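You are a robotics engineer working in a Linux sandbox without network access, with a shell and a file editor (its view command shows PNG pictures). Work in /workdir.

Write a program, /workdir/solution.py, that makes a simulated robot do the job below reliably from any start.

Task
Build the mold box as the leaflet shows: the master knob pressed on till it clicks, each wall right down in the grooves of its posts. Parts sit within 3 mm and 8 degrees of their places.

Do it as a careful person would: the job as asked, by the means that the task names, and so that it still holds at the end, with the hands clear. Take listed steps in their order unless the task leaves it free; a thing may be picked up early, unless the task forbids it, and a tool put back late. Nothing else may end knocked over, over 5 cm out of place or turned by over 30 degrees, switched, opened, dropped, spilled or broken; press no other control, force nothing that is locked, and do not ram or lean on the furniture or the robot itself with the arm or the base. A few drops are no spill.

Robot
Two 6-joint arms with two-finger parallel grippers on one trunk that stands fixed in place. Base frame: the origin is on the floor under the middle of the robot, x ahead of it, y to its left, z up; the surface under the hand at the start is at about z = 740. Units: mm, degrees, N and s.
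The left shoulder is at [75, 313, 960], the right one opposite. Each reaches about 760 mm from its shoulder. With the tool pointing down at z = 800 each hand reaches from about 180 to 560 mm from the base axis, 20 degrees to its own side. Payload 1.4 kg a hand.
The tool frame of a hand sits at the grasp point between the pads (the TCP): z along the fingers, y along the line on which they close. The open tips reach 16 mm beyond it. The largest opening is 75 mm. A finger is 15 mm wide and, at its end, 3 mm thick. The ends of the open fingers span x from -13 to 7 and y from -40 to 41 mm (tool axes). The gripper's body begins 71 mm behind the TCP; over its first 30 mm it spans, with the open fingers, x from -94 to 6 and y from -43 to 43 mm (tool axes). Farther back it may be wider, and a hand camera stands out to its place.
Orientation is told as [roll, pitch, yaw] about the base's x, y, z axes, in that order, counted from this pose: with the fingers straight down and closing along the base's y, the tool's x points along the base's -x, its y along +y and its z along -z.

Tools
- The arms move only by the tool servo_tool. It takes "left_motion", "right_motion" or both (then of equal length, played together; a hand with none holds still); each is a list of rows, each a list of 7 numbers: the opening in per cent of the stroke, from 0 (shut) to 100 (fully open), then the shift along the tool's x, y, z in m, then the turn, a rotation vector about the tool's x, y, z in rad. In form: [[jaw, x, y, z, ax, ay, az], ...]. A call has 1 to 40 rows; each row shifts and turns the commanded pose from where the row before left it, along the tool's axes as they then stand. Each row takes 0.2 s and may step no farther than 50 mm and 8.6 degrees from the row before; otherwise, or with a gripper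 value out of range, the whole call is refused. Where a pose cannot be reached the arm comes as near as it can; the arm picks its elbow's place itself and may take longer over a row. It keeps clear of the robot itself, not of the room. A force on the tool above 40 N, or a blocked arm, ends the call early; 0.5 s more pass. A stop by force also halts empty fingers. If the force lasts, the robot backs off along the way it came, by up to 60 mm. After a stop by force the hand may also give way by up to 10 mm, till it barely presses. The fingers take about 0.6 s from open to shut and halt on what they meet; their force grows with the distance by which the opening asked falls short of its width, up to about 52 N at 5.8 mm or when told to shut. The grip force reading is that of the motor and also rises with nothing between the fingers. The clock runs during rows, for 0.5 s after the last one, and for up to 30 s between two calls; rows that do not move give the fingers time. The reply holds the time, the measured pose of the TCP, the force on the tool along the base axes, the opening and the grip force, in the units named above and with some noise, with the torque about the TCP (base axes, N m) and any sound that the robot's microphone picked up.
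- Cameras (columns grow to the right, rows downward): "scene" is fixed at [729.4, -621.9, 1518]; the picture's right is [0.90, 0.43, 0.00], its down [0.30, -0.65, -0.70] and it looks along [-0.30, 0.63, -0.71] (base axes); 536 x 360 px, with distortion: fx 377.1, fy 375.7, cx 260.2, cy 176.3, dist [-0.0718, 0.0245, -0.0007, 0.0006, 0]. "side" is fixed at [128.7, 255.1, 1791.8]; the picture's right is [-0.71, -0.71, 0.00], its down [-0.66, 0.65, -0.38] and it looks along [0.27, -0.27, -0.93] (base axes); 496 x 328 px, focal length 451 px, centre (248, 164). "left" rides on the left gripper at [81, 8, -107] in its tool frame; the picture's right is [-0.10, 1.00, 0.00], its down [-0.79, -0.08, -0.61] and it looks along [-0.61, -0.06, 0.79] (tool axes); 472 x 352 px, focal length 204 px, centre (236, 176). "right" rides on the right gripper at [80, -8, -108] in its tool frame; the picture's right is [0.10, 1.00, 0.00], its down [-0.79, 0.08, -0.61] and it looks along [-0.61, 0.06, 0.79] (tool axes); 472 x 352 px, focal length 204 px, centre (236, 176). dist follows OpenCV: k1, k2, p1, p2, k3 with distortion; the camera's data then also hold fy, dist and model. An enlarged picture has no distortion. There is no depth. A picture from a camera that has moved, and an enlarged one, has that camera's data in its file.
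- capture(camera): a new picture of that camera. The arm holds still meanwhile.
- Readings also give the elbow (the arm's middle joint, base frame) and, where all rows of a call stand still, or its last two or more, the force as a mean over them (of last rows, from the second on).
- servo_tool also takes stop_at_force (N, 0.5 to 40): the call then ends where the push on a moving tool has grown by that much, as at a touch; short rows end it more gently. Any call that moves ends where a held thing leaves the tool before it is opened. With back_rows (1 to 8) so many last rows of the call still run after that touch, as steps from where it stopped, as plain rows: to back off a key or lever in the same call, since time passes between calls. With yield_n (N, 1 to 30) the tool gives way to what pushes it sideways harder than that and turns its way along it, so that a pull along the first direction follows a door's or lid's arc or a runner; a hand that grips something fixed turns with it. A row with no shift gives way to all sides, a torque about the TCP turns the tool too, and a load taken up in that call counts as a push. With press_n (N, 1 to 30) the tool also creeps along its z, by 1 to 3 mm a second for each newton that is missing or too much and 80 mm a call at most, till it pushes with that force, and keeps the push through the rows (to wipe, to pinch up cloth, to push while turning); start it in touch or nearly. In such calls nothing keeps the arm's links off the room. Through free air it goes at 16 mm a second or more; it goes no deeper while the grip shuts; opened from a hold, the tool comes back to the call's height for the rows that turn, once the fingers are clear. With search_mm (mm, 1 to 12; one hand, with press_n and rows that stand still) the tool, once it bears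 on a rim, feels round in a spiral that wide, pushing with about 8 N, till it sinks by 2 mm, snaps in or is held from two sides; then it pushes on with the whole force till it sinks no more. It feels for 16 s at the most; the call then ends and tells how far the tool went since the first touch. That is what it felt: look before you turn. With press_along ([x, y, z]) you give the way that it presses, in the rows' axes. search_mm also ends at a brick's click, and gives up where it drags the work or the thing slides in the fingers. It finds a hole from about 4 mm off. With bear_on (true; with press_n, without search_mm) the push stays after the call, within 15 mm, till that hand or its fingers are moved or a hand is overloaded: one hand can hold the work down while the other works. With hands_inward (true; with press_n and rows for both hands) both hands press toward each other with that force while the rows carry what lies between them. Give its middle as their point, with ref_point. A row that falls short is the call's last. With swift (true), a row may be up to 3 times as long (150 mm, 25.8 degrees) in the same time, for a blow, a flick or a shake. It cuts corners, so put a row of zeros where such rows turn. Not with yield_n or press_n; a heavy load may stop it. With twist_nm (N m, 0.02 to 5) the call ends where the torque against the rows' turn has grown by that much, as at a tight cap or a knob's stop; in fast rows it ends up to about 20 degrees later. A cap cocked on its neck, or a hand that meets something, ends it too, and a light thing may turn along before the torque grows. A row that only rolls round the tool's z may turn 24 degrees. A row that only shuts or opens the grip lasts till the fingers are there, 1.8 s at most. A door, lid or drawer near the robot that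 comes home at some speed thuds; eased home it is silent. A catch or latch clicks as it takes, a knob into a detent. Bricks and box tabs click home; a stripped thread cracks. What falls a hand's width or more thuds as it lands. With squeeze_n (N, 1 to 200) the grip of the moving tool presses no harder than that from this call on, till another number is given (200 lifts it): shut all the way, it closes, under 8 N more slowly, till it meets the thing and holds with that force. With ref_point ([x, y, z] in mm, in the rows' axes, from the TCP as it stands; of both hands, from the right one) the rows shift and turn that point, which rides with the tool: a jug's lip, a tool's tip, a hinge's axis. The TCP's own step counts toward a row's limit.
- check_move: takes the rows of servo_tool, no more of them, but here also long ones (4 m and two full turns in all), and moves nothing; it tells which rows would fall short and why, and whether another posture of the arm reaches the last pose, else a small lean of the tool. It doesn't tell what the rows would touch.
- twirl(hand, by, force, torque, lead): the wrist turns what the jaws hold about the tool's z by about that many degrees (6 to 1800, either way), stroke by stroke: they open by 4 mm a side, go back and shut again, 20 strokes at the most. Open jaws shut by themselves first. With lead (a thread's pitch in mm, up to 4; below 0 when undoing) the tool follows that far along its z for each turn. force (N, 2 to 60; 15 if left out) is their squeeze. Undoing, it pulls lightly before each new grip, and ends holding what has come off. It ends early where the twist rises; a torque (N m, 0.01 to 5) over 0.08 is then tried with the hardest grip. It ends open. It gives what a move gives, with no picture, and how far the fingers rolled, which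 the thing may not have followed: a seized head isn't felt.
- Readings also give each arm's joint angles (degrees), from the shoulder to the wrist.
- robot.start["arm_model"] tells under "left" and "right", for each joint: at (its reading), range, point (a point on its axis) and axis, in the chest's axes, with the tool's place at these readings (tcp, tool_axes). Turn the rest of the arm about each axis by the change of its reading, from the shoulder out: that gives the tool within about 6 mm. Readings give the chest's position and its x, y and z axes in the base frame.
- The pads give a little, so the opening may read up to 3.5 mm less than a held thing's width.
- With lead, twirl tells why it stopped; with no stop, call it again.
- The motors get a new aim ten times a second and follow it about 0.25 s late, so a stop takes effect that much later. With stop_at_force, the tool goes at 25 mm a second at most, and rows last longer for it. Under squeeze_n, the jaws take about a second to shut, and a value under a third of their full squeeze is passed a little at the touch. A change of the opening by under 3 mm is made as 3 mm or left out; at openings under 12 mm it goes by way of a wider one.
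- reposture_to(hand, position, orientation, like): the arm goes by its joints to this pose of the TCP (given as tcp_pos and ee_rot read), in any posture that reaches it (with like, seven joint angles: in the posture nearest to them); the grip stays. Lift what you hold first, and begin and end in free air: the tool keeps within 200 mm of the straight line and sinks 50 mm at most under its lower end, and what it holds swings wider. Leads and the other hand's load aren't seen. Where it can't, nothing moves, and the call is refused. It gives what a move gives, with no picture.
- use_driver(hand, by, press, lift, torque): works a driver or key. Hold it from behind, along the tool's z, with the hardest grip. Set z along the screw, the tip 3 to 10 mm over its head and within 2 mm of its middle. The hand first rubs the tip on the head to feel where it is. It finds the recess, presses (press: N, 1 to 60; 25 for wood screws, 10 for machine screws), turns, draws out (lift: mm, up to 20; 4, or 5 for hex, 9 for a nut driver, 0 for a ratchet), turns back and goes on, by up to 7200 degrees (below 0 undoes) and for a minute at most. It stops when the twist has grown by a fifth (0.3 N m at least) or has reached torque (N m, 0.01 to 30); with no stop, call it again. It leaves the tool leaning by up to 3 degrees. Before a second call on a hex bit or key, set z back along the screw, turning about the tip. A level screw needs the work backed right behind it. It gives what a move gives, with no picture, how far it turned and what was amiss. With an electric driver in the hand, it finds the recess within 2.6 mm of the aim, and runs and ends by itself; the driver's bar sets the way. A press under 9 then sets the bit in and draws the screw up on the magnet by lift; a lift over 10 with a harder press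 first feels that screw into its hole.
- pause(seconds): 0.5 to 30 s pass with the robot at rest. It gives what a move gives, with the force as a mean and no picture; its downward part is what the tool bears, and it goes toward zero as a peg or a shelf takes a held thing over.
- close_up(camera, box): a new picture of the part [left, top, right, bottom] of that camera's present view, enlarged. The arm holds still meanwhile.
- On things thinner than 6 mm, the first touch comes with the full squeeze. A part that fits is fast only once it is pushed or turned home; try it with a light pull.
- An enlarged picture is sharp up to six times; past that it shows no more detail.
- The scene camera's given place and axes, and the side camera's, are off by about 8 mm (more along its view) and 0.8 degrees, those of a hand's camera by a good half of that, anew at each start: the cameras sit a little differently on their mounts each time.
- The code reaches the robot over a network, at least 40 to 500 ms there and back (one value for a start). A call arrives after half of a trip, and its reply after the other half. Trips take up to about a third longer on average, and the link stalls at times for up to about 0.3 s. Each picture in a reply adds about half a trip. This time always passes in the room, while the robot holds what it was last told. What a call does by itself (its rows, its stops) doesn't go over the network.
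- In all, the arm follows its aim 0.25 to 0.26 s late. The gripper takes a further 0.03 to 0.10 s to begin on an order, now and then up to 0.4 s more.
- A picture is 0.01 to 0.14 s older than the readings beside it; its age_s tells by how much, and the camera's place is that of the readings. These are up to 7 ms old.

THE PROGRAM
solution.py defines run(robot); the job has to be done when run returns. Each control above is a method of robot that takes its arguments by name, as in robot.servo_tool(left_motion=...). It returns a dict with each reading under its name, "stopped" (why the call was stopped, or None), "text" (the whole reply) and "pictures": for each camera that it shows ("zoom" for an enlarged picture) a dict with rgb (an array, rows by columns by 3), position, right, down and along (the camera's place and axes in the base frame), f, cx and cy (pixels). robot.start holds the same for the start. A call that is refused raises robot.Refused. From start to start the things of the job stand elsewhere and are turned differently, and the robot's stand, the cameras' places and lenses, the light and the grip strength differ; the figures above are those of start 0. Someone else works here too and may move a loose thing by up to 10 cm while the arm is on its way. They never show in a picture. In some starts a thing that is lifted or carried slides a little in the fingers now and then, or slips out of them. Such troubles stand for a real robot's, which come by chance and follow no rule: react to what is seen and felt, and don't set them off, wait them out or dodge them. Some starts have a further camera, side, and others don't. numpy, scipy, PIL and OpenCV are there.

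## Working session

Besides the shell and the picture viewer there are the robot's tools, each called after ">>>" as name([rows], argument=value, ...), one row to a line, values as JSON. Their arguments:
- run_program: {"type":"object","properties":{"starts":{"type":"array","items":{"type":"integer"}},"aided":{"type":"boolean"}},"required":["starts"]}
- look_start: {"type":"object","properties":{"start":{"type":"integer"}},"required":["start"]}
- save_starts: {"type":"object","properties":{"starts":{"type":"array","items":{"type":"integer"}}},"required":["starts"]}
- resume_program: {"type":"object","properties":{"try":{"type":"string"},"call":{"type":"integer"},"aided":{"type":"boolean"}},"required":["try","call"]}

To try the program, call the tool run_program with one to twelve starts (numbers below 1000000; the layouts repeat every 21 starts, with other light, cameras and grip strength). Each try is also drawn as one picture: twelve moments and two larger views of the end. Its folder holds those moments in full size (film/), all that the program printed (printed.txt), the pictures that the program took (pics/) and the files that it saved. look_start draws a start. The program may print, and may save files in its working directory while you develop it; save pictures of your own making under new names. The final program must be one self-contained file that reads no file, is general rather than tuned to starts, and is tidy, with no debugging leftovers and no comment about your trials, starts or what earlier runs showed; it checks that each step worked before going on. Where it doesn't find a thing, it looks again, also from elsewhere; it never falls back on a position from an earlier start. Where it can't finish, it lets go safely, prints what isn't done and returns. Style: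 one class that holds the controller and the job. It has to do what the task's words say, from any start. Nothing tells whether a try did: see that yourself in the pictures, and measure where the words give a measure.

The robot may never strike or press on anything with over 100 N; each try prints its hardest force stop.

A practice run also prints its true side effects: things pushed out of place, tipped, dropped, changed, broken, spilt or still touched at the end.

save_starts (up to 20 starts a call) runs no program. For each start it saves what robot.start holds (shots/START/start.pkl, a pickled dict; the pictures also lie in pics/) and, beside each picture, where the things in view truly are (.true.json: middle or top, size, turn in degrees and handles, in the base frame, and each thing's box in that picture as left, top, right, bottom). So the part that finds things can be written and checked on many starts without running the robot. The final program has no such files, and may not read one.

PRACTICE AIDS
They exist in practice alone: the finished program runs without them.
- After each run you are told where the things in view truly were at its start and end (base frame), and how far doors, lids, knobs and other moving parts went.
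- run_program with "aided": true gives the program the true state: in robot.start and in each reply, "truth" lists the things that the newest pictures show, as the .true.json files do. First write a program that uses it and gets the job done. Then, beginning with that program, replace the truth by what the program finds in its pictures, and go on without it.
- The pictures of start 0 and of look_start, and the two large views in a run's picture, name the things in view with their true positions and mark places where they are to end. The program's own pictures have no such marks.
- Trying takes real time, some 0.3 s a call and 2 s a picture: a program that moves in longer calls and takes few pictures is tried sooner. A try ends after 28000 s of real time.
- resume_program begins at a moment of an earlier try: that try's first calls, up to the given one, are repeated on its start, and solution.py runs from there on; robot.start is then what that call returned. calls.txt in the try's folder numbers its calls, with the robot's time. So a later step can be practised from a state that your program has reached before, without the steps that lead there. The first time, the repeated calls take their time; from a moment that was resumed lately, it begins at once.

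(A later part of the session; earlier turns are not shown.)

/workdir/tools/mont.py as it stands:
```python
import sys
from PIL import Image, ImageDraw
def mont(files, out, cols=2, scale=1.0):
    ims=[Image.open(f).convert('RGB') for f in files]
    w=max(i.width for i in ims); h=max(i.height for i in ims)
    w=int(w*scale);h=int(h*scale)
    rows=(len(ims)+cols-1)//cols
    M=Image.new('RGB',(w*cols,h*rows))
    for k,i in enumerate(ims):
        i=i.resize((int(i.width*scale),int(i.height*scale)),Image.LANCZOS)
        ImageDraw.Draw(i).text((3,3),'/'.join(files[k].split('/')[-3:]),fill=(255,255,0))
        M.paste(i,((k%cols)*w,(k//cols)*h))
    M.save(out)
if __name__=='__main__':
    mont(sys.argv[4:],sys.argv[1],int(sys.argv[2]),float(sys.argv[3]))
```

```bash
cd /workdir; python3 tools/mont.py tmp/a.png 3 1.15 $(for i in 0 1 2 3 4 5 6 7 8 9 10 11; do echo shots/$i/pics/000_scene.png; done); python3 tools/mont.py tmp/b.png 3 1.15 $(for i in 12 13 14 15 16 17 18 19 20 21 22 23; do echo shots/$i/pics/000_scene.png; done)
python3 - <<'EOF'
import pickle,json,glob
for i in range(24):
    s=pickle.load(open(f'shots/{i}/start.pkl','rb'))
    th={}
    for f in glob.glob(f'shots/{i}/pics/*.true.json'):
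        for t in json.load(open(f))['things']:
            th[(t['name'],tuple(t['centre']))]=t
    print(i,list(s['pictures']),s['left_tcp_pos'],s['right_tcp_pos'],s['chest position'],s['pictures']['scene']['position'])
    print('   ',' | '.join(f"{k[0].split()[0][:2]}{k[0].split()[-1][:2]} {int(k[1][0])},{int(k[1][1])},{int(k[1][2])} {int(t['yaw'])}" for k,t in sorted(th.items())), set((k[0],tuple(t['size'])) for k,t in th.items()) if i<4 else '')
EOF
```

```text
0 ['scene', 'right', 'left', 'side'] [240.8, 486.1, 1020.9] [281.1, -434.9, 963.0] [0.2, 0.0, 960.0] [ 729.4 -621.9 1518. ]
    copo 370,-3,765 109 | copo 415,-132,765 91 | copo 462,-73,765 -79 | copo 613,-291,765 82 | lowa 367,267,769 -72 | lowa 451,294,769 -72 | makn 618,-132,755 66 | shwa 409,281,769 -72 | shwa 493,307,769 -72 | waho 430,287,748 -72 {('wall holder', (112.0, 164.0, 16.0)), ('corner post', (22.0, 22.0, 50.0)), ('long mold wall', (90.0, 4.0, 50.0)), ('master knob', (42.0, 42.0, 30.0)), ('short mold wall', (66.0, 4.0, 50.0))}
1 ['scene', 'right', 'left', 'side'] [253.9, 472.6, 962.9] [270.3, -453.1, 963.7] [-0.1, -0.0, 960.1] [ 220.  -582.  1615.3]
    copo 399,-267,765 -5 | copo 405,-132,765 66 | copo 466,-162,765 160 | copo 629,-159,765 16 | lowa 365,223,769 -78 | lowa 451,241,769 -78 | makn 588,-81,755 -9 | shwa 408,232,769 -78 | shwa 494,250,769 -78 | waho 429,236,748 -78 {('wall holder', (112.0, 164.0, 16.0)), ('corner post', (22.0, 22.0, 50.0)), ('long mold wall', (90.0, 4.0, 50.0)), ('master knob', (42.0, 42.0, 30.0)), ('short mold wall', (66.0, 4.0, 50.0))}
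2 ['scene', 'right', 'left', 'side'] [264.1, 462.7, 962.3] [299.2, -148.0, 986.3] [-0.1, 0.1, 960.0] [ 216.4  561.3 1625.9]
    copo 393,-33,765 162 | copo 458,-128,765 -143 | copo 510,-342,765 30 | copo 610,-270,765 -127 | lowa 374,216,769 -57 | lowa 448,263,769 -57 | makn 620,-124,755 -33 | shwa 411,239,769 -57 | shwa 485,287,769 -57 | waho 430,251,748 -57 {('wall holder', (112.0, 164.0, 16.0)), ('corner post', (22.0, 22.0, 50.0)), ('long mold wall', (90.0, 4.0, 50.0)), ('master knob', (42.0, 42.0, 30.0)), ('short mold wall', (66.0, 4.0, 50.0))}
3 ['scene', 'right', 'left', 'side'] [317.0, 107.6, 963.9] [341.4, -196.8, 963.6] [-0.1, -0.0, 960.0] [ 630.9  545.3 1466. ]
    copo 422,-189,765 -74 | copo 469,-277,765 -26 | copo 639,-326,765 65 | copo 692,-248,765 51 | lowa 365,149,769 -91 | lowa 453,148,769 -91 | makn 562,-213,755 121 | shwa 409,148,769 -91 | shwa 497,147,769 -91 | waho 431,148,748 -91 {('wall holder', (112.0, 164.0, 16.0)), ('corner post', (22.0, 22.0, 50.0)), ('long mold wall', (90.0, 4.0, 50.0)), ('master knob', (42.0, 42.0, 30.0)), ('short mold wall', (66.0, 4.0, 50.0))}
4 ['scene', 'right', 'left', 'side'] [275.9, 446.0, 962.4] [364.7, -233.6, 963.5] [-0.0, 0.0, 960.0] [  88.6  458.6 1698.7]
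    copo 404,-369,765 -14 | copo 503,-234,765 145 | copo 514,-182,765 119 | copo 552,-335,765 -27 | lowa 438,235,769 -101 | lowa 524,217,769 -101 | makn 679,-114,755 -79 | shwa 481,226,769 -101 | shwa 567,209,769 -101 | waho 502,222,748 -101 
5 ['scene', 'right', 'left', 'side'] [361.6, 221.0, 964.0] [303.3, -139.9, 988.5] [-0.0, -0.0, 959.8] [ 461.1 -734.4 1378.7]
    copo 423,-43,765 -31 | copo 526,-253,765 -58 | copo 538,-174,765 -105 | copo 615,-154,765 42 | lowa 378,243,769 -117 | lowa 457,203,769 -117 | makn 677,-100,755 162 | shwa 417,223,769 -117 | shwa 496,183,769 -117 | waho 437,213,748 -117 
6 ['scene', 'right', 'left', 'side'] [241.4, 491.0, 963.2] [279.9, -435.2, 984.3] [0.1, 0.1, 960.0] [ 311.   612.1 1647.8]
    copo 396,-274,765 88 | copo 494,-180,765 -39 | copo 535,-291,765 -44 | copo 625,-100,765 -57 | lowa 426,347,769 -77 | lowa 512,367,769 -77 | makn 513,-60,755 108 | shwa 469,357,769 -77 | shwa 555,377,769 -77 | waho 491,362,748 -77 
7 ['scene', 'right', 'left', 'side'] [242.2, 484.4, 1022.6] [278.0, -437.0, 962.4] [-0.0, -0.0, 960.0] [ 280.2  601.7 1658.8]
    copo 370,-186,765 -167 | copo 480,-86,765 37 | copo 567,-44,765 129 | copo 725,-150,765 24 | lowa 460,278,769 -58 | lowa 535,324,769 -58 | makn 624,-89,755 -83 | shwa 497,301,769 -58 | shwa 572,347,769 -58 | waho 516,313,748 -58 
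8 ['scene', 'right', 'left', 'side'] [298.6, 148.6, 1002.2] [284.7, -432.2, 962.4] [-0.0, -0.1, 959.9] [ 365.6 -612.7 1571.1]
    copo 361,-93,765 61 | copo 460,-333,765 156 | copo 519,-148,765 131 | copo 662,-129,765 125 | lowa 422,372,769 -107 | lowa 506,346,769 -107 | makn 580,-136,755 -41 | shwa 464,359,769 -107 | shwa 548,334,769 -107 | waho 485,353,748 -107 
9 ['scene', 'right', 'left', 'side'] [259.1, 467.6, 963.1] [266.8, -460.2, 1020.5] [0.2, 0.0, 959.9] [ 490.5  619.7 1641.5]
    copo 410,-165,765 -77 | copo 457,-306,765 -144 | copo 484,-260,765 -148 | copo 570,-293,765 77 | lowa 400,263,769 -125 | lowa 472,213,769 -125 | makn 670,9,755 88 | shwa 436,238,769 -125 | shwa 508,188,769 -125 | waho 454,226,748 -125 
10 ['scene', 'right', 'left', 'side'] [246.1, 484.0, 963.3] [277.7, -441.2, 1016.9] [-0.0, 0.2, 960.1] [ 255.8  675.4 1587.3]
    copo 425,-145,765 -117 | copo 529,-229,765 13 | copo 629,-152,765 -155 | copo 631,-304,765 -117 | lowa 430,366,769 -126 | lowa 502,315,769 -126 | makn 539,-117,755 -79 | shwa 466,340,769 -126 | shwa 538,289,769 -126 | waho 484,327,748 -126 
11 ['scene', 'right', 'left', 'side'] [277.2, 441.7, 962.4] [244.8, -482.3, 963.7] [0.1, 0.1, 959.9] [ 244.4 -561.9 1685.3]
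    copo 442,-180,765 -39 | copo 534,-251,765 -80 | copo 541,-495,765 79 | copo 699,-298,765 40 | lowa 411,213,769 -120 | lowa 487,169,769 -120 | makn 645,-184,755 -27 | shwa 449,191,769 -120 | shwa 525,146,769 -120 | waho 468,180,748 -120 
12 ['scene', 'right', 'left', 'side'] [259.3, 467.8, 1008.3] [307.1, -128.7, 963.7] [-0.0, 0.1, 960.1] [ 297.2  565.5 1652.4]
    copo 338,-67,765 95 | copo 456,-365,765 34 | copo 548,-322,765 -179 | copo 554,-114,765 -156 | lowa 420,212,769 -65 | lowa 500,249,769 -65 | makn 569,-60,755 -81 | shwa 460,231,769 -65 | shwa 540,268,769 -65 | waho 480,240,748 -65 
13 ['scene', 'right', 'left', 'side'] [298.7, 405.8, 961.9] [213.2, -512.0, 964.1] [0.1, 0.2, 960.0] [  662.3 -1027.8  1765.5]
    copo 377,-230,765 110 | copo 465,-398,765 -92 | copo 583,-510,765 95 | copo 627,-224,765 0 | lowa 472,114,769 -92 | lowa 560,111,769 -92 | makn 498,-280,755 166 | shwa 516,113,769 -92 | shwa 604,110,769 -92 | waho 538,112,748 -92 
14 ['scene', 'right', 'left', 'side'] [260.2, 466.9, 962.7] [307.6, -127.9, 964.0] [-0.0, -0.2, 960.1] [ 156.7  498.6 1654. ]
    copo 407,29,765 140 | copo 424,-72,765 -52 | copo 500,-298,765 -18 | copo 586,-310,765 -147 | lowa 366,217,769 -90 | lowa 454,216,769 -90 | makn 604,-154,755 157 | shwa 410,217,769 -90 | shwa 498,216,769 -90 | waho 432,216,748 -90 
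15 ['scene', 'right', 'left', 'side'] [259.0, 466.5, 1001.7] [265.8, -460.4, 962.6] [0.0, -0.1, 960.1] [ 142.9  521.2 1657.5]
    copo 421,-110,765 -139 | copo 477,-108,765 -155 | copo 489,-217,765 164 | copo 629,-193,765 13 | lowa 431,210,769 -84 | lowa 519,219,769 -84 | makn 548,-121,755 166 | shwa 475,214,769 -84 | shwa 562,224,769 -84 | waho 497,217,748 -84 
16 ['scene', 'right', 'left', 'side'] [325.9, 274.5, 964.2] [290.3, -418.1, 960.7] [-0.0, -0.0, 960.1] [ 582.9  716.6 1523.2]
    copo 392,96,765 3 | copo 419,-334,765 -139 | copo 423,-257,765 14 | copo 541,-134,765 33 | lowa 389,317,769 -57 | lowa 463,365,769 -57 | makn 657,-34,755 164 | shwa 426,341,769 -57 | shwa 499,389,769 -57 | waho 444,353,748 -57 
17 ['scene', 'right', 'left', 'side'] [275.4, 449.7, 969.4] [339.0, -200.9, 963.8] [-0.1, 0.2, 960.1] [ 271.6  644.1 1597.5]
    copo 454,-194,765 -91 | copo 498,-250,765 -139 | copo 575,-374,765 -64 | copo 667,-180,765 -23 | lowa 372,139,769 -72 | lowa 455,166,769 -72 | makn 581,-153,755 -121 | shwa 414,152,769 -72 | shwa 497,179,769 -72 | waho 434,159,748 -72 
18 ['scene', 'right', 'left', 'side'] [254.9, 476.4, 963.9] [271.4, -453.0, 961.0] [-0.1, -0.0, 960.1] [  99.9  477.3 1668. ]
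    copo 441,-9,765 151 | copo 499,-231,765 -167 | copo 501,-121,765 -65 | copo 673,-318,765 -97 | lowa 422,231,769 -95 | lowa 510,224,769 -95 | makn 595,-104,755 72 | shwa 466,227,769 -95 | shwa 554,220,769 -95 | waho 488,225,748 -95 
19 ['scene', 'right', 'left', 'side'] [271.2, 577.1, 964.0] [290.8, -413.0, 959.6] [0.0, 0.2, 960.0] [ 544.5 -697.9 1479.4]
    copo 395,54,765 -170 | copo 485,-167,765 148 | copo 703,-136,765 -77 | copo 758,-108,765 -160 | lowa 381,371,769 -124 | lowa 454,322,769 -124 | makn 531,-38,755 -93 | shwa 417,347,769 -124 | shwa 491,298,769 -124 | waho 436,334,748 -124 
20 ['scene', 'right', 'left', 'side'] [308.9, 125.2, 995.2] [304.0, -135.8, 963.9] [0.1, 0.1, 959.9] [ 463.5  687.6 1445.3]
    copo 458,-146,765 20 | copo 544,-362,765 76 | copo 595,-186,765 -162 | copo 601,-293,765 150 | lowa 360,275,769 -109 | lowa 443,247,769 -109 | makn 542,-82,755 -97 | shwa 401,261,769 -109 | shwa 485,233,769 -109 | waho 422,254,748 -109 
21 ['scene', 'right', 'left', 'side'] [240.4, 485.4, 963.9] [309.8, -122.6, 964.3] [0.0, -0.0, 959.8] [ 265.7  600.4 1672.1]
    copo 370,-3,765 109 | copo 415,-132,765 91 | copo 462,-73,765 -79 | copo 612,-291,765 82 | lowa 367,267,769 -72 | lowa 451,294,769 -72 | makn 618,-132,755 66 | shwa 409,280,769 -72 | shwa 493,307,769 -72 | waho 430,287,748 -72 
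22 ['scene', 'right', 'left', 'side'] [300.7, 144.2, 1007.8] [269.6, -452.2, 963.3] [0.1, -0.1, 959.9] [ 620.8 -962.4 1770.4]
    copo 399,-267,765 -5 | copo 405,-132,765 66 | copo 466,-162,765 160 | copo 629,-159,765 16 | lowa 364,223,769 -78 | lowa 451,241,769 -78 | makn 588,-81,755 -9 | shwa 408,232,769 -78 | shwa 494,250,769 -78 | waho 429,236,748 -78 
23 ['scene', 'right', 'left', 'side'] [264.3, 462.5, 989.1] [348.1, -184.4, 963.9] [-0.0, 0.1, 960.1] [ 107.7 -600.9 1434.8]
    copo 393,-33,765 162 | copo 458,-128,765 -143 | copo 510,-342,765 30 | copo 610,-270,765 -127 | lowa 374,216,769 -57 | lowa 448,263,769 -57 | makn 620,-124,755 -33 | shwa 411,239,769 -57 | shwa 485,287,769 -57 | waho 430,251,748 -57 
```

View /workdir/tmp/a.png

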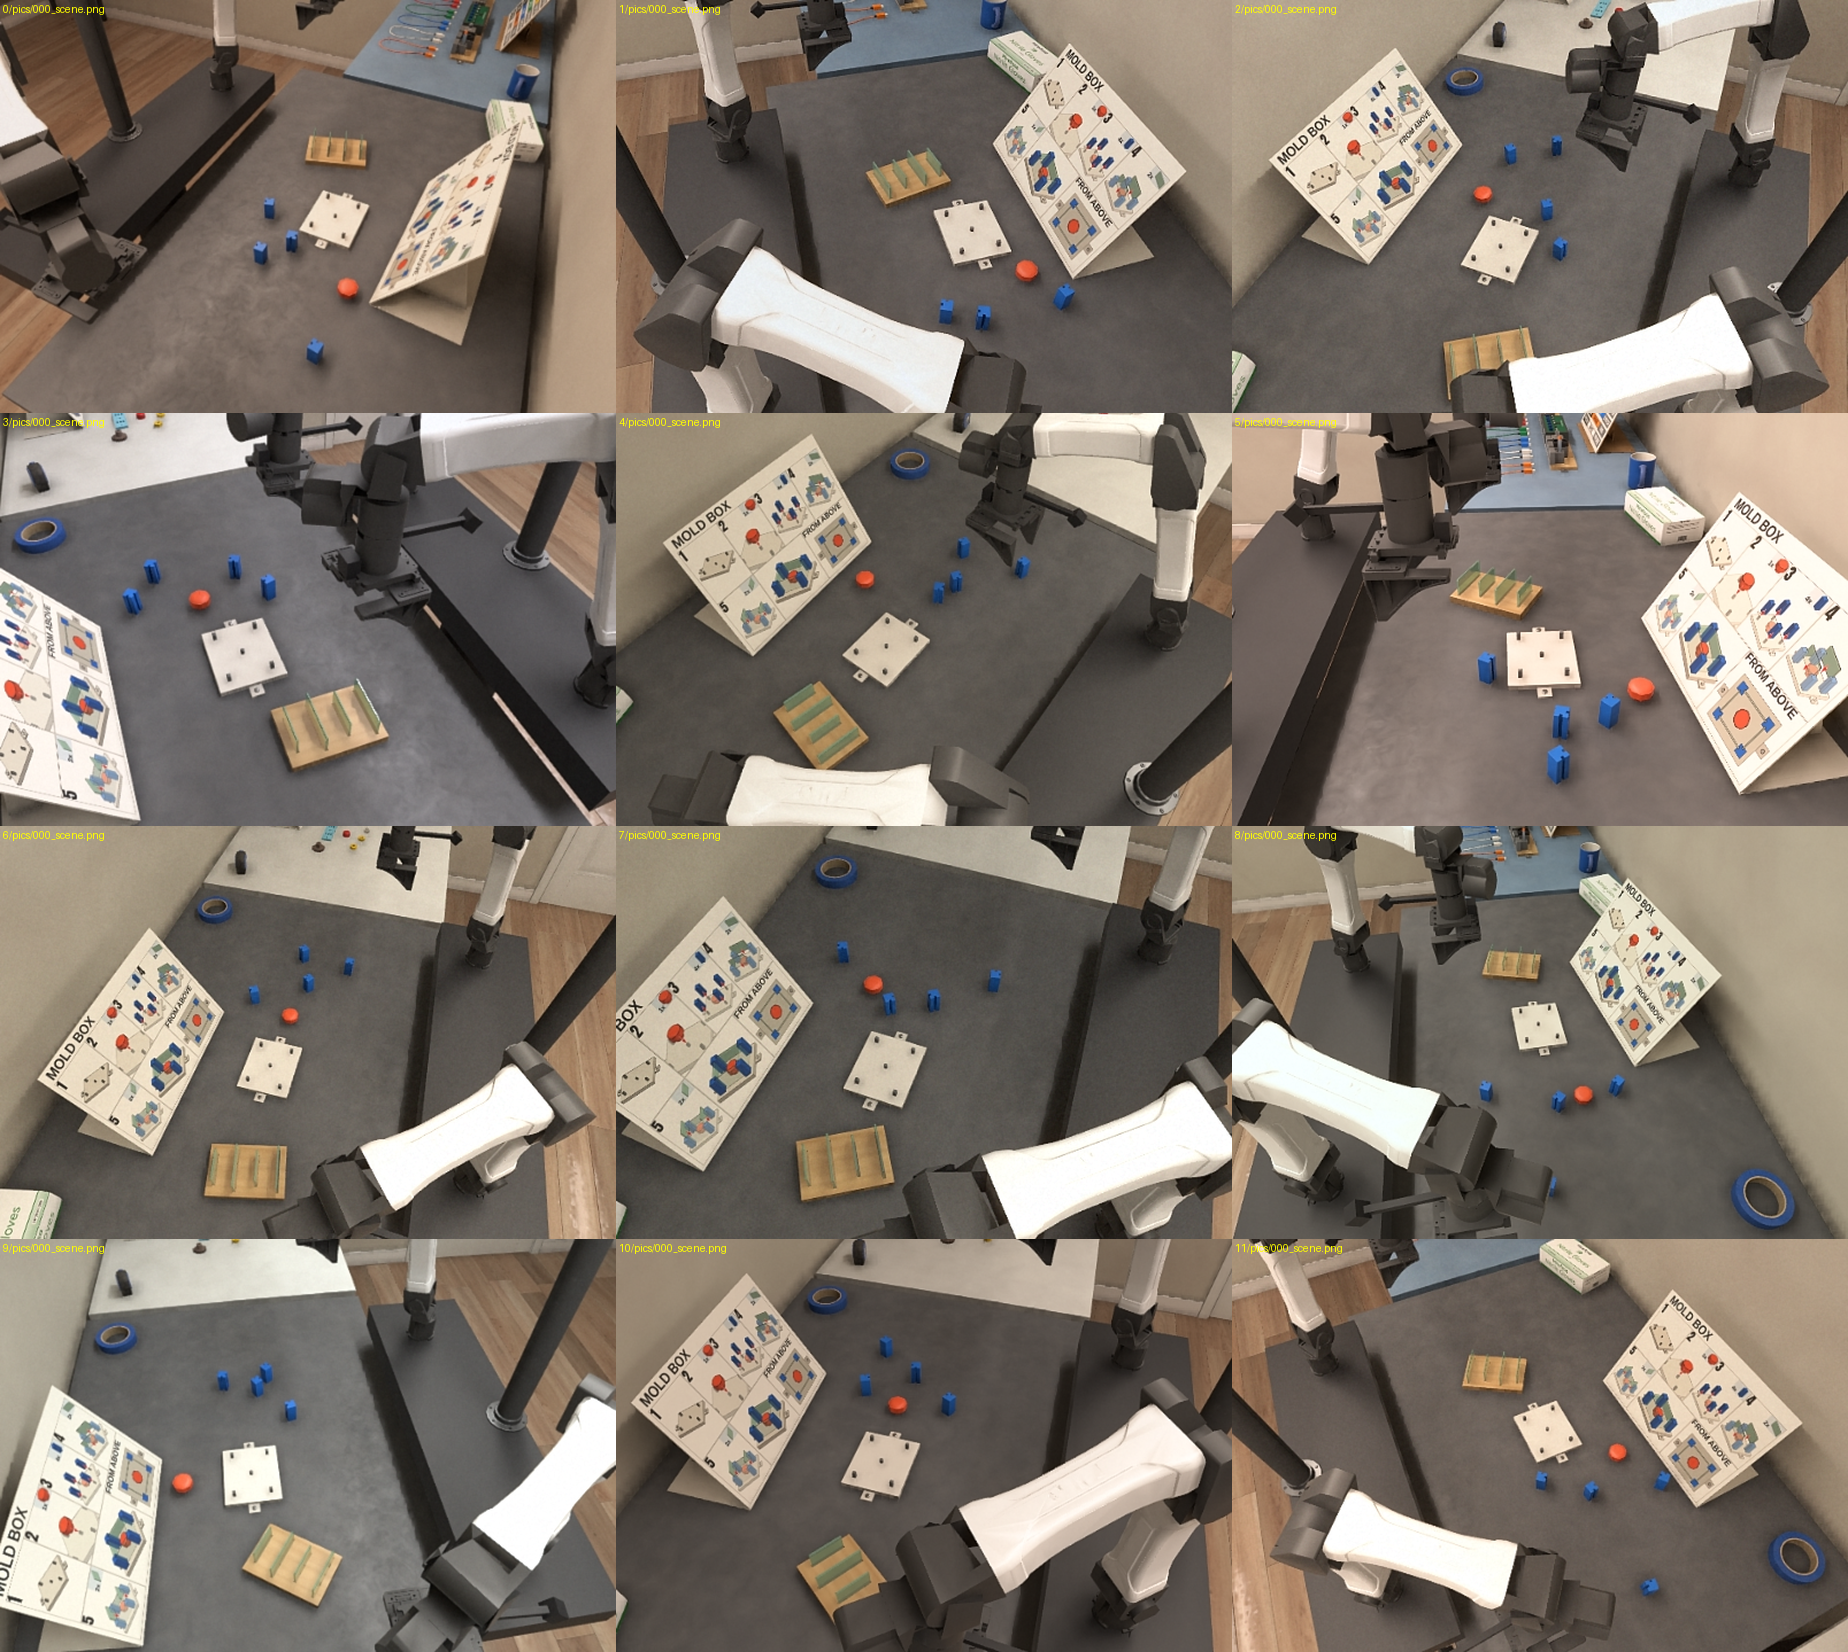

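View /workdir/tmp/b.png

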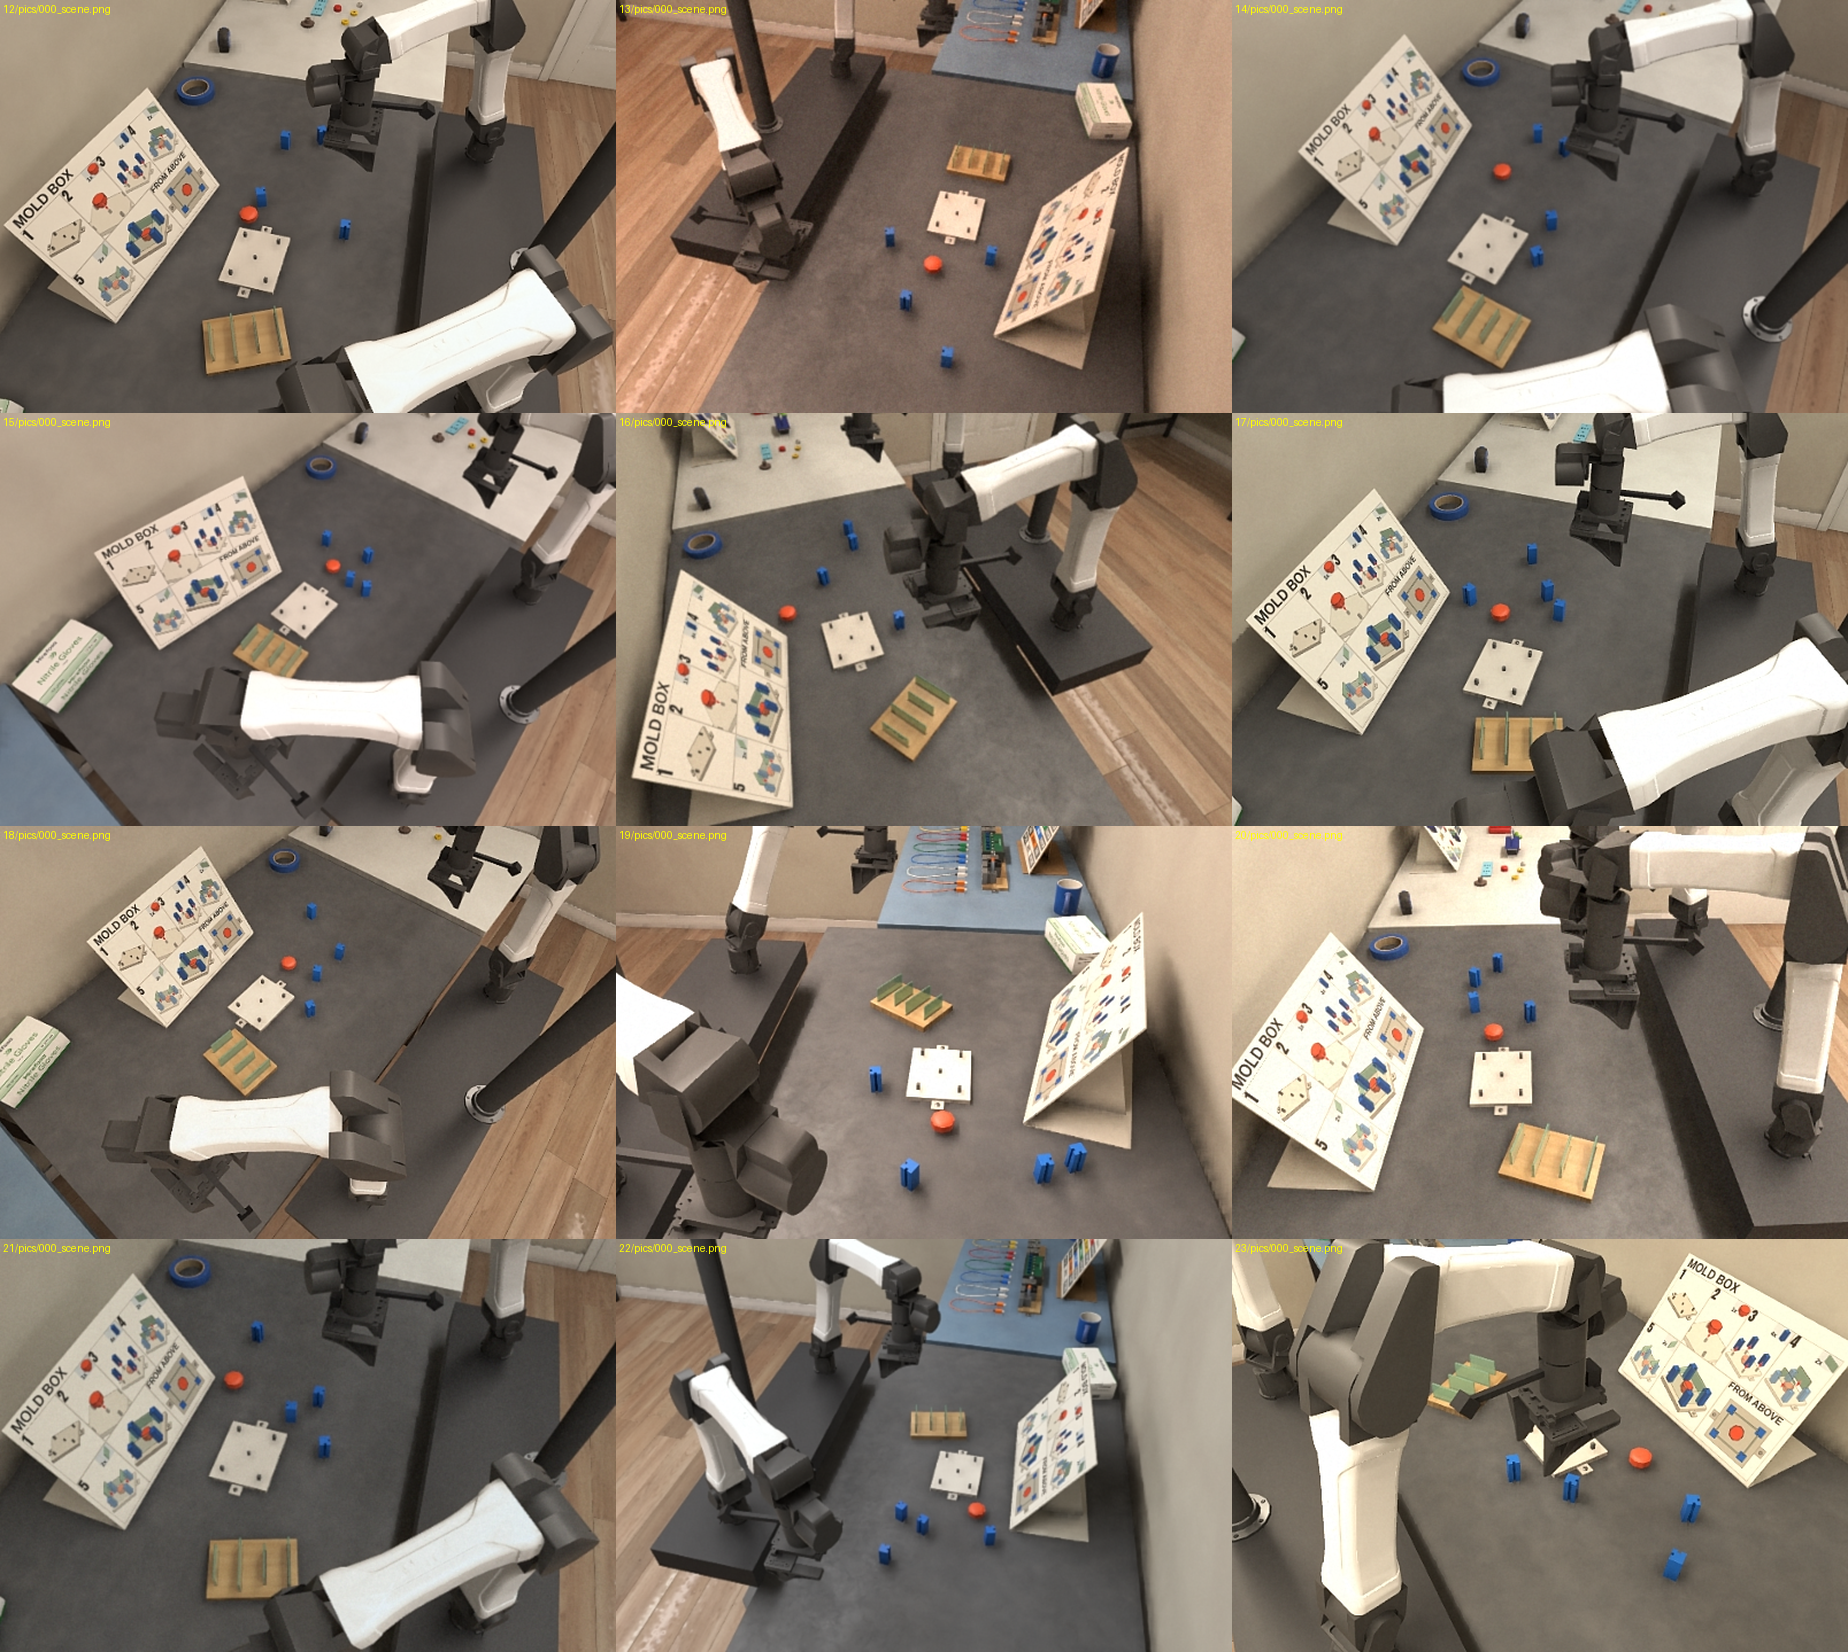

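```bash
cd /workdir; cat > tools/common.py <<'EOF'
import pickle, json, glob, numpy as np, cv2
def load(i): return pickle.load(open(f'/workdir/shots/{i}/start.pkl','rb'))
def truth(i):
    th={}
    for f in glob.glob(f'/workdir/shots/{i}/pics/*.true.json'):
        for t in json.load(open(f))['things']:
            th[(t['name'],tuple(t['centre']))]=t
    return [t for k,t in sorted(th.items())]
def proj(p,X):
    X=np.atleast_2d(X)-np.array(p['position'])
    x=X@np.array(p['right']);y=X@np.array(p['down']);z=X@np.array(p['along'])
    x=x/z;y=y/z
    if 'dist' in p:
        k1,k2,p1,p2,k3=p['dist'];r=x*x+y*y;g=1+k1*r+k2*r*r+k3*r**3
        x,y=x*g+2*p1*x*y+p2*(r+2*x*x),y*g+p1*(r+2*y*y)+2*p2*x*y
    return np.c_[x*p['f']+p['cx'],y*p.get('fy',p['f'])+p['cy']]
def topview(p,z=750,x0=200,x1=900,y0=-650,y1=550,s=1.0):
    xs=np.arange(x1,x0,-1/s);ys=np.arange(y1,y0,-1/s)
    X,Y=np.meshgrid(xs,ys,indexing='ij')
    uv=proj(p,np.c_[X.ravel(),Y.ravel(),np.full(X.size,z)]).astype(np.float32).reshape(*X.shape,2)
    return cv2.remap(p['rgb'],uv[...,0],uv[...,1],cv2.INTER_LINEAR)
EOF
python3 - <<'EOF'
import sys; sys.path.insert(0,'tools')
from common import *
ims=[]
for i in range(21):
    s=load(i); p=s['pictures']['side']
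    print(i,{k:(np.round(v,2).tolist() if k!='rgb' else v.shape) for k,v in p.items() if k in('position','f','rgb','dist')}, {k:(np.round(v,2).tolist() if k!='rgb' else v.shape) for k,v in s['pictures']['scene'].items() if k in('f','rgb','dist')},s['pictures']['right']['f'],s['pictures']['left']['f'],s['pictures']['left']['rgb'].shape)
    im=topview(p,s=0.5).copy()
    for c in (300,-300): cv2.circle(im,(int((550-c)/2),int((900-60)/2)),int(490/2),(255,255,0),1)
    cv2.putText(im,str(i),(5,20),0,0.7,(255,255,0),2)
    ims.append(im)
M=np.vstack([np.hstack(ims[k:k+3]) for k in range(0,12,3)])
cv2.imwrite('tmp/a.png',M[...,::-1])
print([ (i,list(load(i)['pictures'])) for i in range(40) if 'side' not in load(i)['pictures']])
print([ (i,t) for i in range(40) for t in truth(i) if t['tilt']!=0])
EOF
```

```text
0 {'position': [128.7, 255.1, 1791.8], 'f': 450.6, 'rgb': (328, 496, 3)} {'f': 377.1, 'dist': [-0.07, 0.02, -0.0, 0.0, 0.0], 'rgb': (360, 536, 3)} 203.9 203.9 (352, 472, 3)
1 {'position': [777.5, 488.7, 1614.6], 'f': 388.3, 'rgb': (328, 496, 3)} {'f': 458.4, 'dist': [-0.07, 0.02, -0.0, 0.0, 0.0], 'rgb': (360, 536, 3)} 203.9 203.9 (352, 472, 3)
2 {'position': [825.9, 459.4, 1625.6], 'f': 439.6, 'rgb': (328, 496, 3)} {'f': 428.0, 'dist': [-0.07, 0.02, -0.0, 0.0, 0.0], 'rgb': (360, 536, 3)} 203.9 203.9 (352, 472, 3)
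3 {'position': [-397.0, 1525.9, 1988.4], 'f': 450.6, 'rgb': (328, 496, 3)} {'f': 431.6, 'dist': [-0.07, 0.02, -0.0, 0.0, 0.0], 'rgb': (360, 536, 3)} 203.9 203.9 (352, 472, 3)
4 {'position': [717.1, 542.5, 1687.6], 'f': 400.8, 'rgb': (328, 496, 3)} {'f': 458.4, 'dist': [-0.07, 0.02, -0.0, 0.0, 0.0], 'rgb': (360, 536, 3)} 203.9 203.9 (352, 472, 3)
5 {'position': [716.6, 698.6, 1378.9], 'f': 448.3, 'rgb': (328, 496, 3)} {'f': 458.4, 'dist': [-0.07, 0.02, -0.0, 0.0, 0.0], 'rgb': (360, 536, 3)} 203.9 203.9 (352, 472, 3)
6 {'position': [113.7, -425.1, 1687.5], 'f': 389.7, 'rgb': (328, 496, 3)} {'f': 375.0, 'dist': [-0.07, 0.02, -0.0, 0.0, 0.0], 'rgb': (360, 536, 3)} 203.9 203.9 (352, 472, 3)
7 {'position': [131.7, -493.2, 1658.6], 'f': 310.6, 'rgb': (328, 496, 3)} {'f': 453.2, 'dist': [-0.07, 0.02, -0.0, 0.0, 0.0], 'rgb': (360, 536, 3)} 203.9 203.9 (352, 472, 3)
8 {'position': [733.6, 610.2, 1475.0], 'f': 386.6, 'rgb': (328, 496, 3)} {'f': 359.4, 'dist': [-0.07, 0.02, -0.0, 0.0, 0.0], 'rgb': (360, 536, 3)} 203.9 203.9 (352, 472, 3)
9 {'position': [-105.0, 648.0, 1906.6], 'f': 450.6, 'rgb': (328, 496, 3)} {'f': 414.9, 'dist': [-0.07, 0.02, -0.0, 0.0, 0.0], 'rgb': (360, 536, 3)} 203.9 203.9 (352, 472, 3)
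10 {'position': [830.1, 729.3, 1441.8], 'f': 425.2, 'rgb': (328, 496, 3)} {'f': 443.8, 'dist': [-0.07, 0.02, -0.0, 0.0, 0.0], 'rgb': (360, 536, 3)} 203.9 203.9 (352, 472, 3)
11 {'position': [40.8, 357.8, 1685.8], 'f': 370.8, 'rgb': (328, 496, 3)} {'f': 374.9, 'dist': [-0.07, 0.02, -0.0, 0.0, 0.0], 'rgb': (360, 536, 3)} 203.9 203.9 (352, 472, 3)
12 {'position': [724.9, -391.6, 1651.6], 'f': 335.2, 'rgb': (328, 496, 3)} {'f': 410.3, 'dist': [-0.07, 0.02, -0.0, 0.0, 0.0], 'rgb': (360, 536, 3)} 203.9 203.9 (352, 472, 3)
13 {'position': [250.5, 651.9, 1541.7], 'f': 450.6, 'rgb': (328, 496, 3)} {'f': 458.4, 'dist': [-0.07, 0.02, -0.0, 0.0, 0.0], 'rgb': (360, 536, 3)} 203.9 203.9 (352, 472, 3)
14 {'position': [722.0, -372.1, 1653.0], 'f': 321.6, 'rgb': (328, 496, 3)} {'f': 410.1, 'dist': [-0.07, 0.02, -0.0, 0.0, 0.0], 'rgb': (360, 536, 3)} 203.9 203.9 (352, 472, 3)
15 {'position': [541.4, -597.0, 1658.1], 'f': 450.6, 'rgb': (328, 496, 3)} {'f': 337.5, 'dist': [-0.07, 0.02, -0.0, 0.0, 0.0], 'rgb': (360, 536, 3)} 203.9 203.9 (352, 472, 3)
16 {'position': [57.9, -532.8, 1622.8], 'f': 335.1, 'rgb': (328, 496, 3)} {'f': 338.4, 'dist': [-0.07, 0.02, -0.0, 0.0, 0.0], 'rgb': (360, 536, 3)} 203.9 203.9 (352, 472, 3)
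17 {'position': [835.3, 720.4, 1375.1], 'f': 450.6, 'rgb': (328, 496, 3)} {'f': 458.4, 'dist': [-0.07, 0.02, -0.0, 0.0, 0.0], 'rgb': (360, 536, 3)} 203.9 203.9 (352, 472, 3)
18 {'position': [153.4, -546.5, 1631.8], 'f': 328.6, 'rgb': (328, 496, 3)} {'f': 339.9, 'dist': [-0.07, 0.02, -0.0, 0.0, 0.0], 'rgb': (360, 536, 3)} 203.9 203.9 (352, 472, 3)
19 {'position': [365.4, 854.7, 1479.4], 'f': 450.6, 'rgb': (328, 496, 3)} {'f': 458.4, 'dist': [-0.07, 0.02, -0.0, 0.0, 0.0], 'rgb': (360, 536, 3)} 203.9 203.9 (352, 472, 3)
20 {'position': [-9.1, 1227.0, 1884.5], 'f': 450.6, 'rgb': (328, 496, 3)} {'f': 395.4, 'dist': [-0.07, 0.02, -0.0, 0.0, 0.0], 'rgb': (360, 536, 3)} 203.9 203.9 (352, 472, 3)
[]
[]
```

View /workdir/tmp/a.png

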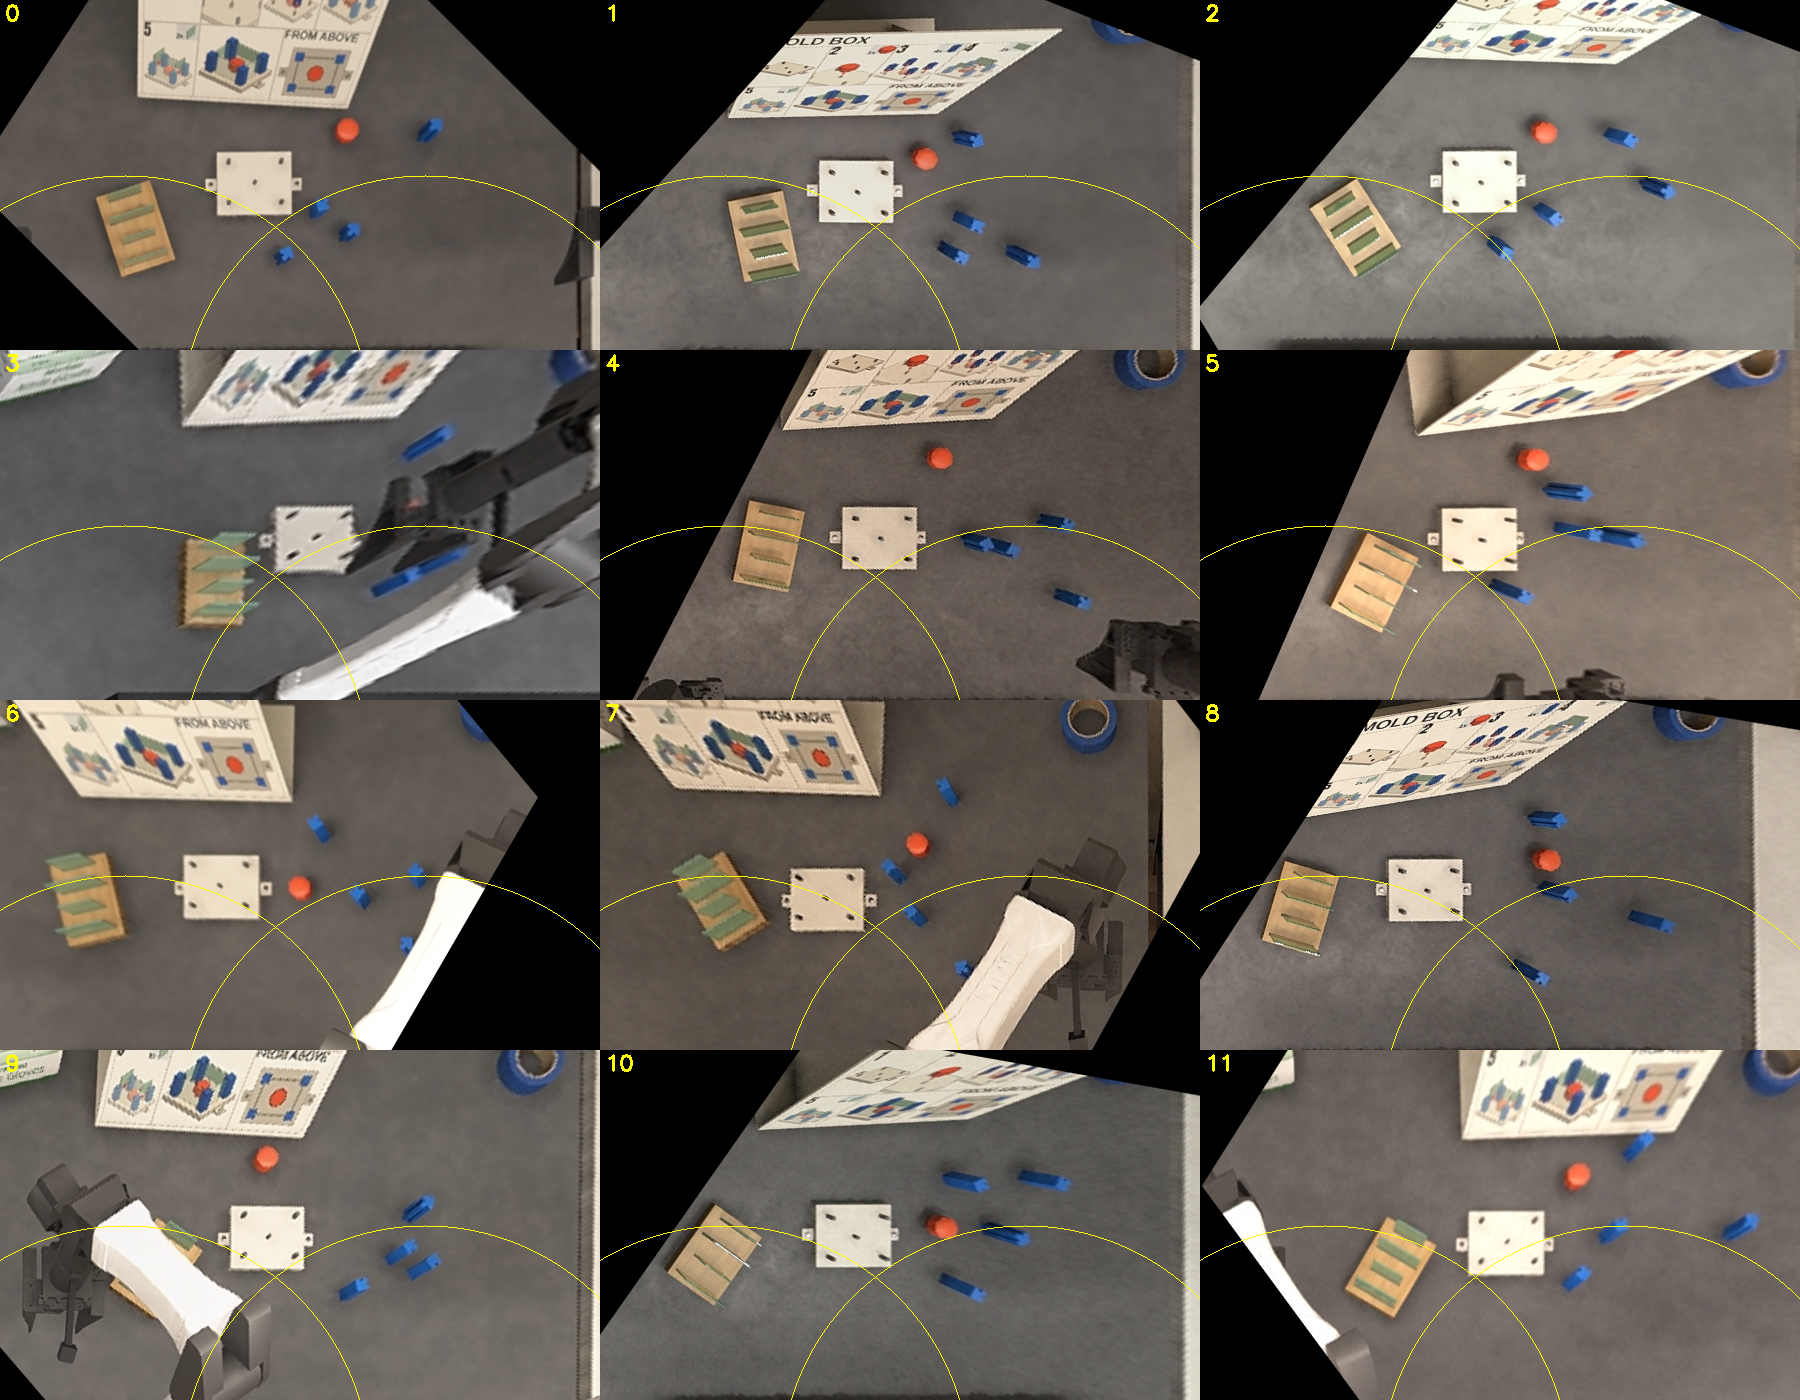

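```bash
cd /workdir; cat > tools/kin0.py <<'EOF'
import numpy as np
from scipy.spatial.transform import Rotation as Rot
def rv(v): 
    return Rot.from_rotvec(v).as_matrix()
class Arm:
    def __init__(s,m,chest):
        k=[i for i in range(7) if np.linalg.norm(m['axis'][i])>0.5]
        s.k=k
        s.at=np.radians(np.array(m['at'])[k]); s.rng=np.radians(np.array(m['range'])[k])
        s.pt=np.array(m['point'])[k]+chest; s.ax=np.array(m['axis'])[k]; s.ax/=np.linalg.norm(s.ax,axis=1)[:,None]
        s.tcp=np.array(m['tcp'])+chest; s.R=np.array(m['tool_axes']).T
    def fk(s,q):
        R=np.eye(3);t=np.zeros(3);P=[];A=[]
        for i in range(6):
            P.append(R@s.pt[i]+t);A.append(R@s.ax[i])
            r=rv(s.ax[i]*(q[i]-s.at[i]))
            t=t+R@(s.pt[i]-r@s.pt[i]);R=R@r
        p=R@s.tcp+t
        A=np.array(A);P=np.array(P)
        J=np.vstack([np.cross(A,p-P).T,A.T])
        return p,R@s.R,J,P
    def ik(s,p,R,q=None):
        q=np.array(s.at if q is None else q)
        for it in range(60):
            p0,R0,J,_=s.fk(q)
            e=np.r_[p-p0,200*Rot.from_matrix(R@R0.T).as_rotvec()]
            if np.linalg.norm(e)<0.05: return q,0
            J[3:]*=200
            d=np.linalg.solve(J.T@J+25*np.eye(6),J.T@e)
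            d*=min(1,0.4/np.abs(d).max())
            q=np.clip(q+d,s.rng[:,0],s.rng[:,1])
        return q,np.linalg.norm(e)
DOWN=np.diag([-1.,1,-1])
def ori(yaw,tilt):
    return rv([0,0,np.radians(yaw)])@rv([0,-np.radians(tilt),0])@DOWN
EOF
python3 - <<'EOF'
import sys; sys.path.insert(0,'tools')
from common import *
from kin0 import *
np.set_printoptions(precision=1,suppress=True,linewidth=200)
PL=[]
for i in range(21):
    s=load(i); best=[]
    for c in ('scene','side'):
        im=topview(s['pictures'][c],x0=400,x1=650,y0=-250,y1=250)
        g=im.min(axis=2); m=(g>np.median(g)*1.45).astype(np.uint8)
        m=cv2.morphologyEx(m,cv2.MORPH_CLOSE,np.ones((15,15)));m=cv2.morphologyEx(m,cv2.MORPH_OPEN,np.ones((35,35)))
        for cc in cv2.findContours(m,0,1)[0]:
            r=cv2.minAreaRect(cc)
            if 14000<r[1][0]*r[1][1]<22000: best.append([650-r[0][1],250-r[0][0],*r[1],r[2]])
    print(i,np.array(best).tolist() and np.round(best,0).tolist())
s=load(0)
for side in ('left','right'):
    a=Arm(s['arm_model'][side],np.array(s['chest position']))
    p,R,J,P=a.fk(np.radians([0,0,90,90,90,0]))
    print(side,p,R,P,J[3:].T,sep='\n')
EOF
```

```text
0 [[506.0, 53.0, 124.0, 148.0, 90.0], [535.0, 42.0, 150.0, 127.0, 0.0]]
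1 [[522.0, 76.0, 125.0, 151.0, 90.0], [518.0, 38.0, 123.0, 148.0, 90.0]]
2 [[516.0, 3.0, 124.0, 147.0, 89.0], [537.0, -8.0, 147.0, 122.0, 0.0]]
3 [[520.0, -48.0, 149.0, 124.0, 0.0], [524.0, -78.0, 131.0, 155.0, 90.0]]
4 [[518.0, 4.0, 125.0, 148.0, 90.0], [524.0, -8.0, 123.0, 149.0, 90.0]]
5 [[514.0, 10.0, 127.0, 153.0, 90.0], [522.0, -8.0, 149.0, 125.0, 0.0]]
6 [[516.0, 116.0, 122.0, 145.0, 90.0], [527.0, 108.0, 128.0, 151.0, 90.0]]
7 [[524.0, 106.0, 126.0, 149.0, 90.0], [502.0, 96.0, 125.0, 147.0, 90.0]]
8 [[518.0, 92.0, 125.0, 148.0, 90.0], [520.0, 99.0, 123.0, 148.0, 90.0]]
9 [[523.0, 17.0, 124.0, 148.0, 90.0], [526.0, 16.0, 147.0, 126.0, 0.0]]
10 [[533.0, 31.0, 128.0, 152.0, 90.0], [528.0, 44.0, 125.0, 151.0, 90.0]]
11 [[525.0, -44.0, 126.0, 149.0, 90.0], [515.0, -62.0, 152.0, 128.0, 0.0]]
12 [[531.0, 53.0, 146.0, 124.0, 0.0], [512.0, 55.0, 125.0, 150.0, 90.0]]
13 [[533.0, -124.0, 124.0, 148.0, 90.0], [529.0, -100.0, 126.0, 150.0, 90.0]]
14 [[523.0, 39.0, 128.0, 151.0, 90.0], [520.0, 46.0, 123.0, 147.0, 90.0]]
15 [[521.0, 56.0, 126.0, 148.0, 90.0], [517.0, 55.0, 125.0, 150.0, 90.0]]
16 [[523.0, 86.0, 126.0, 152.0, 90.0], [520.0, 98.0, 127.0, 151.0, 90.0]]
17 [[528.0, 19.0, 143.0, 123.0, 0.0], [525.0, 1.0, 149.0, 122.0, -0.0]]
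18 [[569.0, 52.0, 126.0, 150.0, 90.0], [561.0, 55.0, 150.0, 126.0, 0.0]]
19 [[520.0, 109.0, 125.0, 152.0, 90.0], [530.0, 87.0, 127.0, 152.0, 90.0]]
20 [[510.0, 42.0, 123.0, 148.0, 90.0], [546.0, 39.0, 129.0, 154.0, 90.0]]
left
[ 281.2  300.  1043.7]
[[-1.  0.  0.]
 [ 0.  1.  0.]
 [-0.  0. -1.]]
[[  60.2  300.   919.1]
 [  80.2  300.   960. ]
 [  80.2  300.  1224. ]
 [ 325.1  299.9 1284. ]
 [ 364.7  299.9 1210. ]
 [ 325.2  300.  1174.7]]
[[ 0.  0. -1.]
 [ 0.  1.  0.]
 [ 0.  1. -0.]
 [ 0.  1. -0.]
 [ 1. -0.  0.]
 [-0. -0.  1.]]
right
[ 281.1 -300.1 1043.7]
[[-1.  0. -0.]
 [ 0.  1. -0.]
 [ 0. -0. -1.]]
[[  60.2 -300.   919.1]
 [  80.2 -300.   960. ]
 [  80.2 -300.  1224. ]
 [ 325.2 -300.  1284. ]
 [ 364.6 -300.  1209.9]
 [ 325.2 -300.  1174.7]]
[[ 0.  0.  1.]
 [ 0.  1.  0.]
 [ 0.  1.  0.]
 [ 0.  1.  0.]
 [-1.  0.  0.]
 [-0. -0. -1.]]
```

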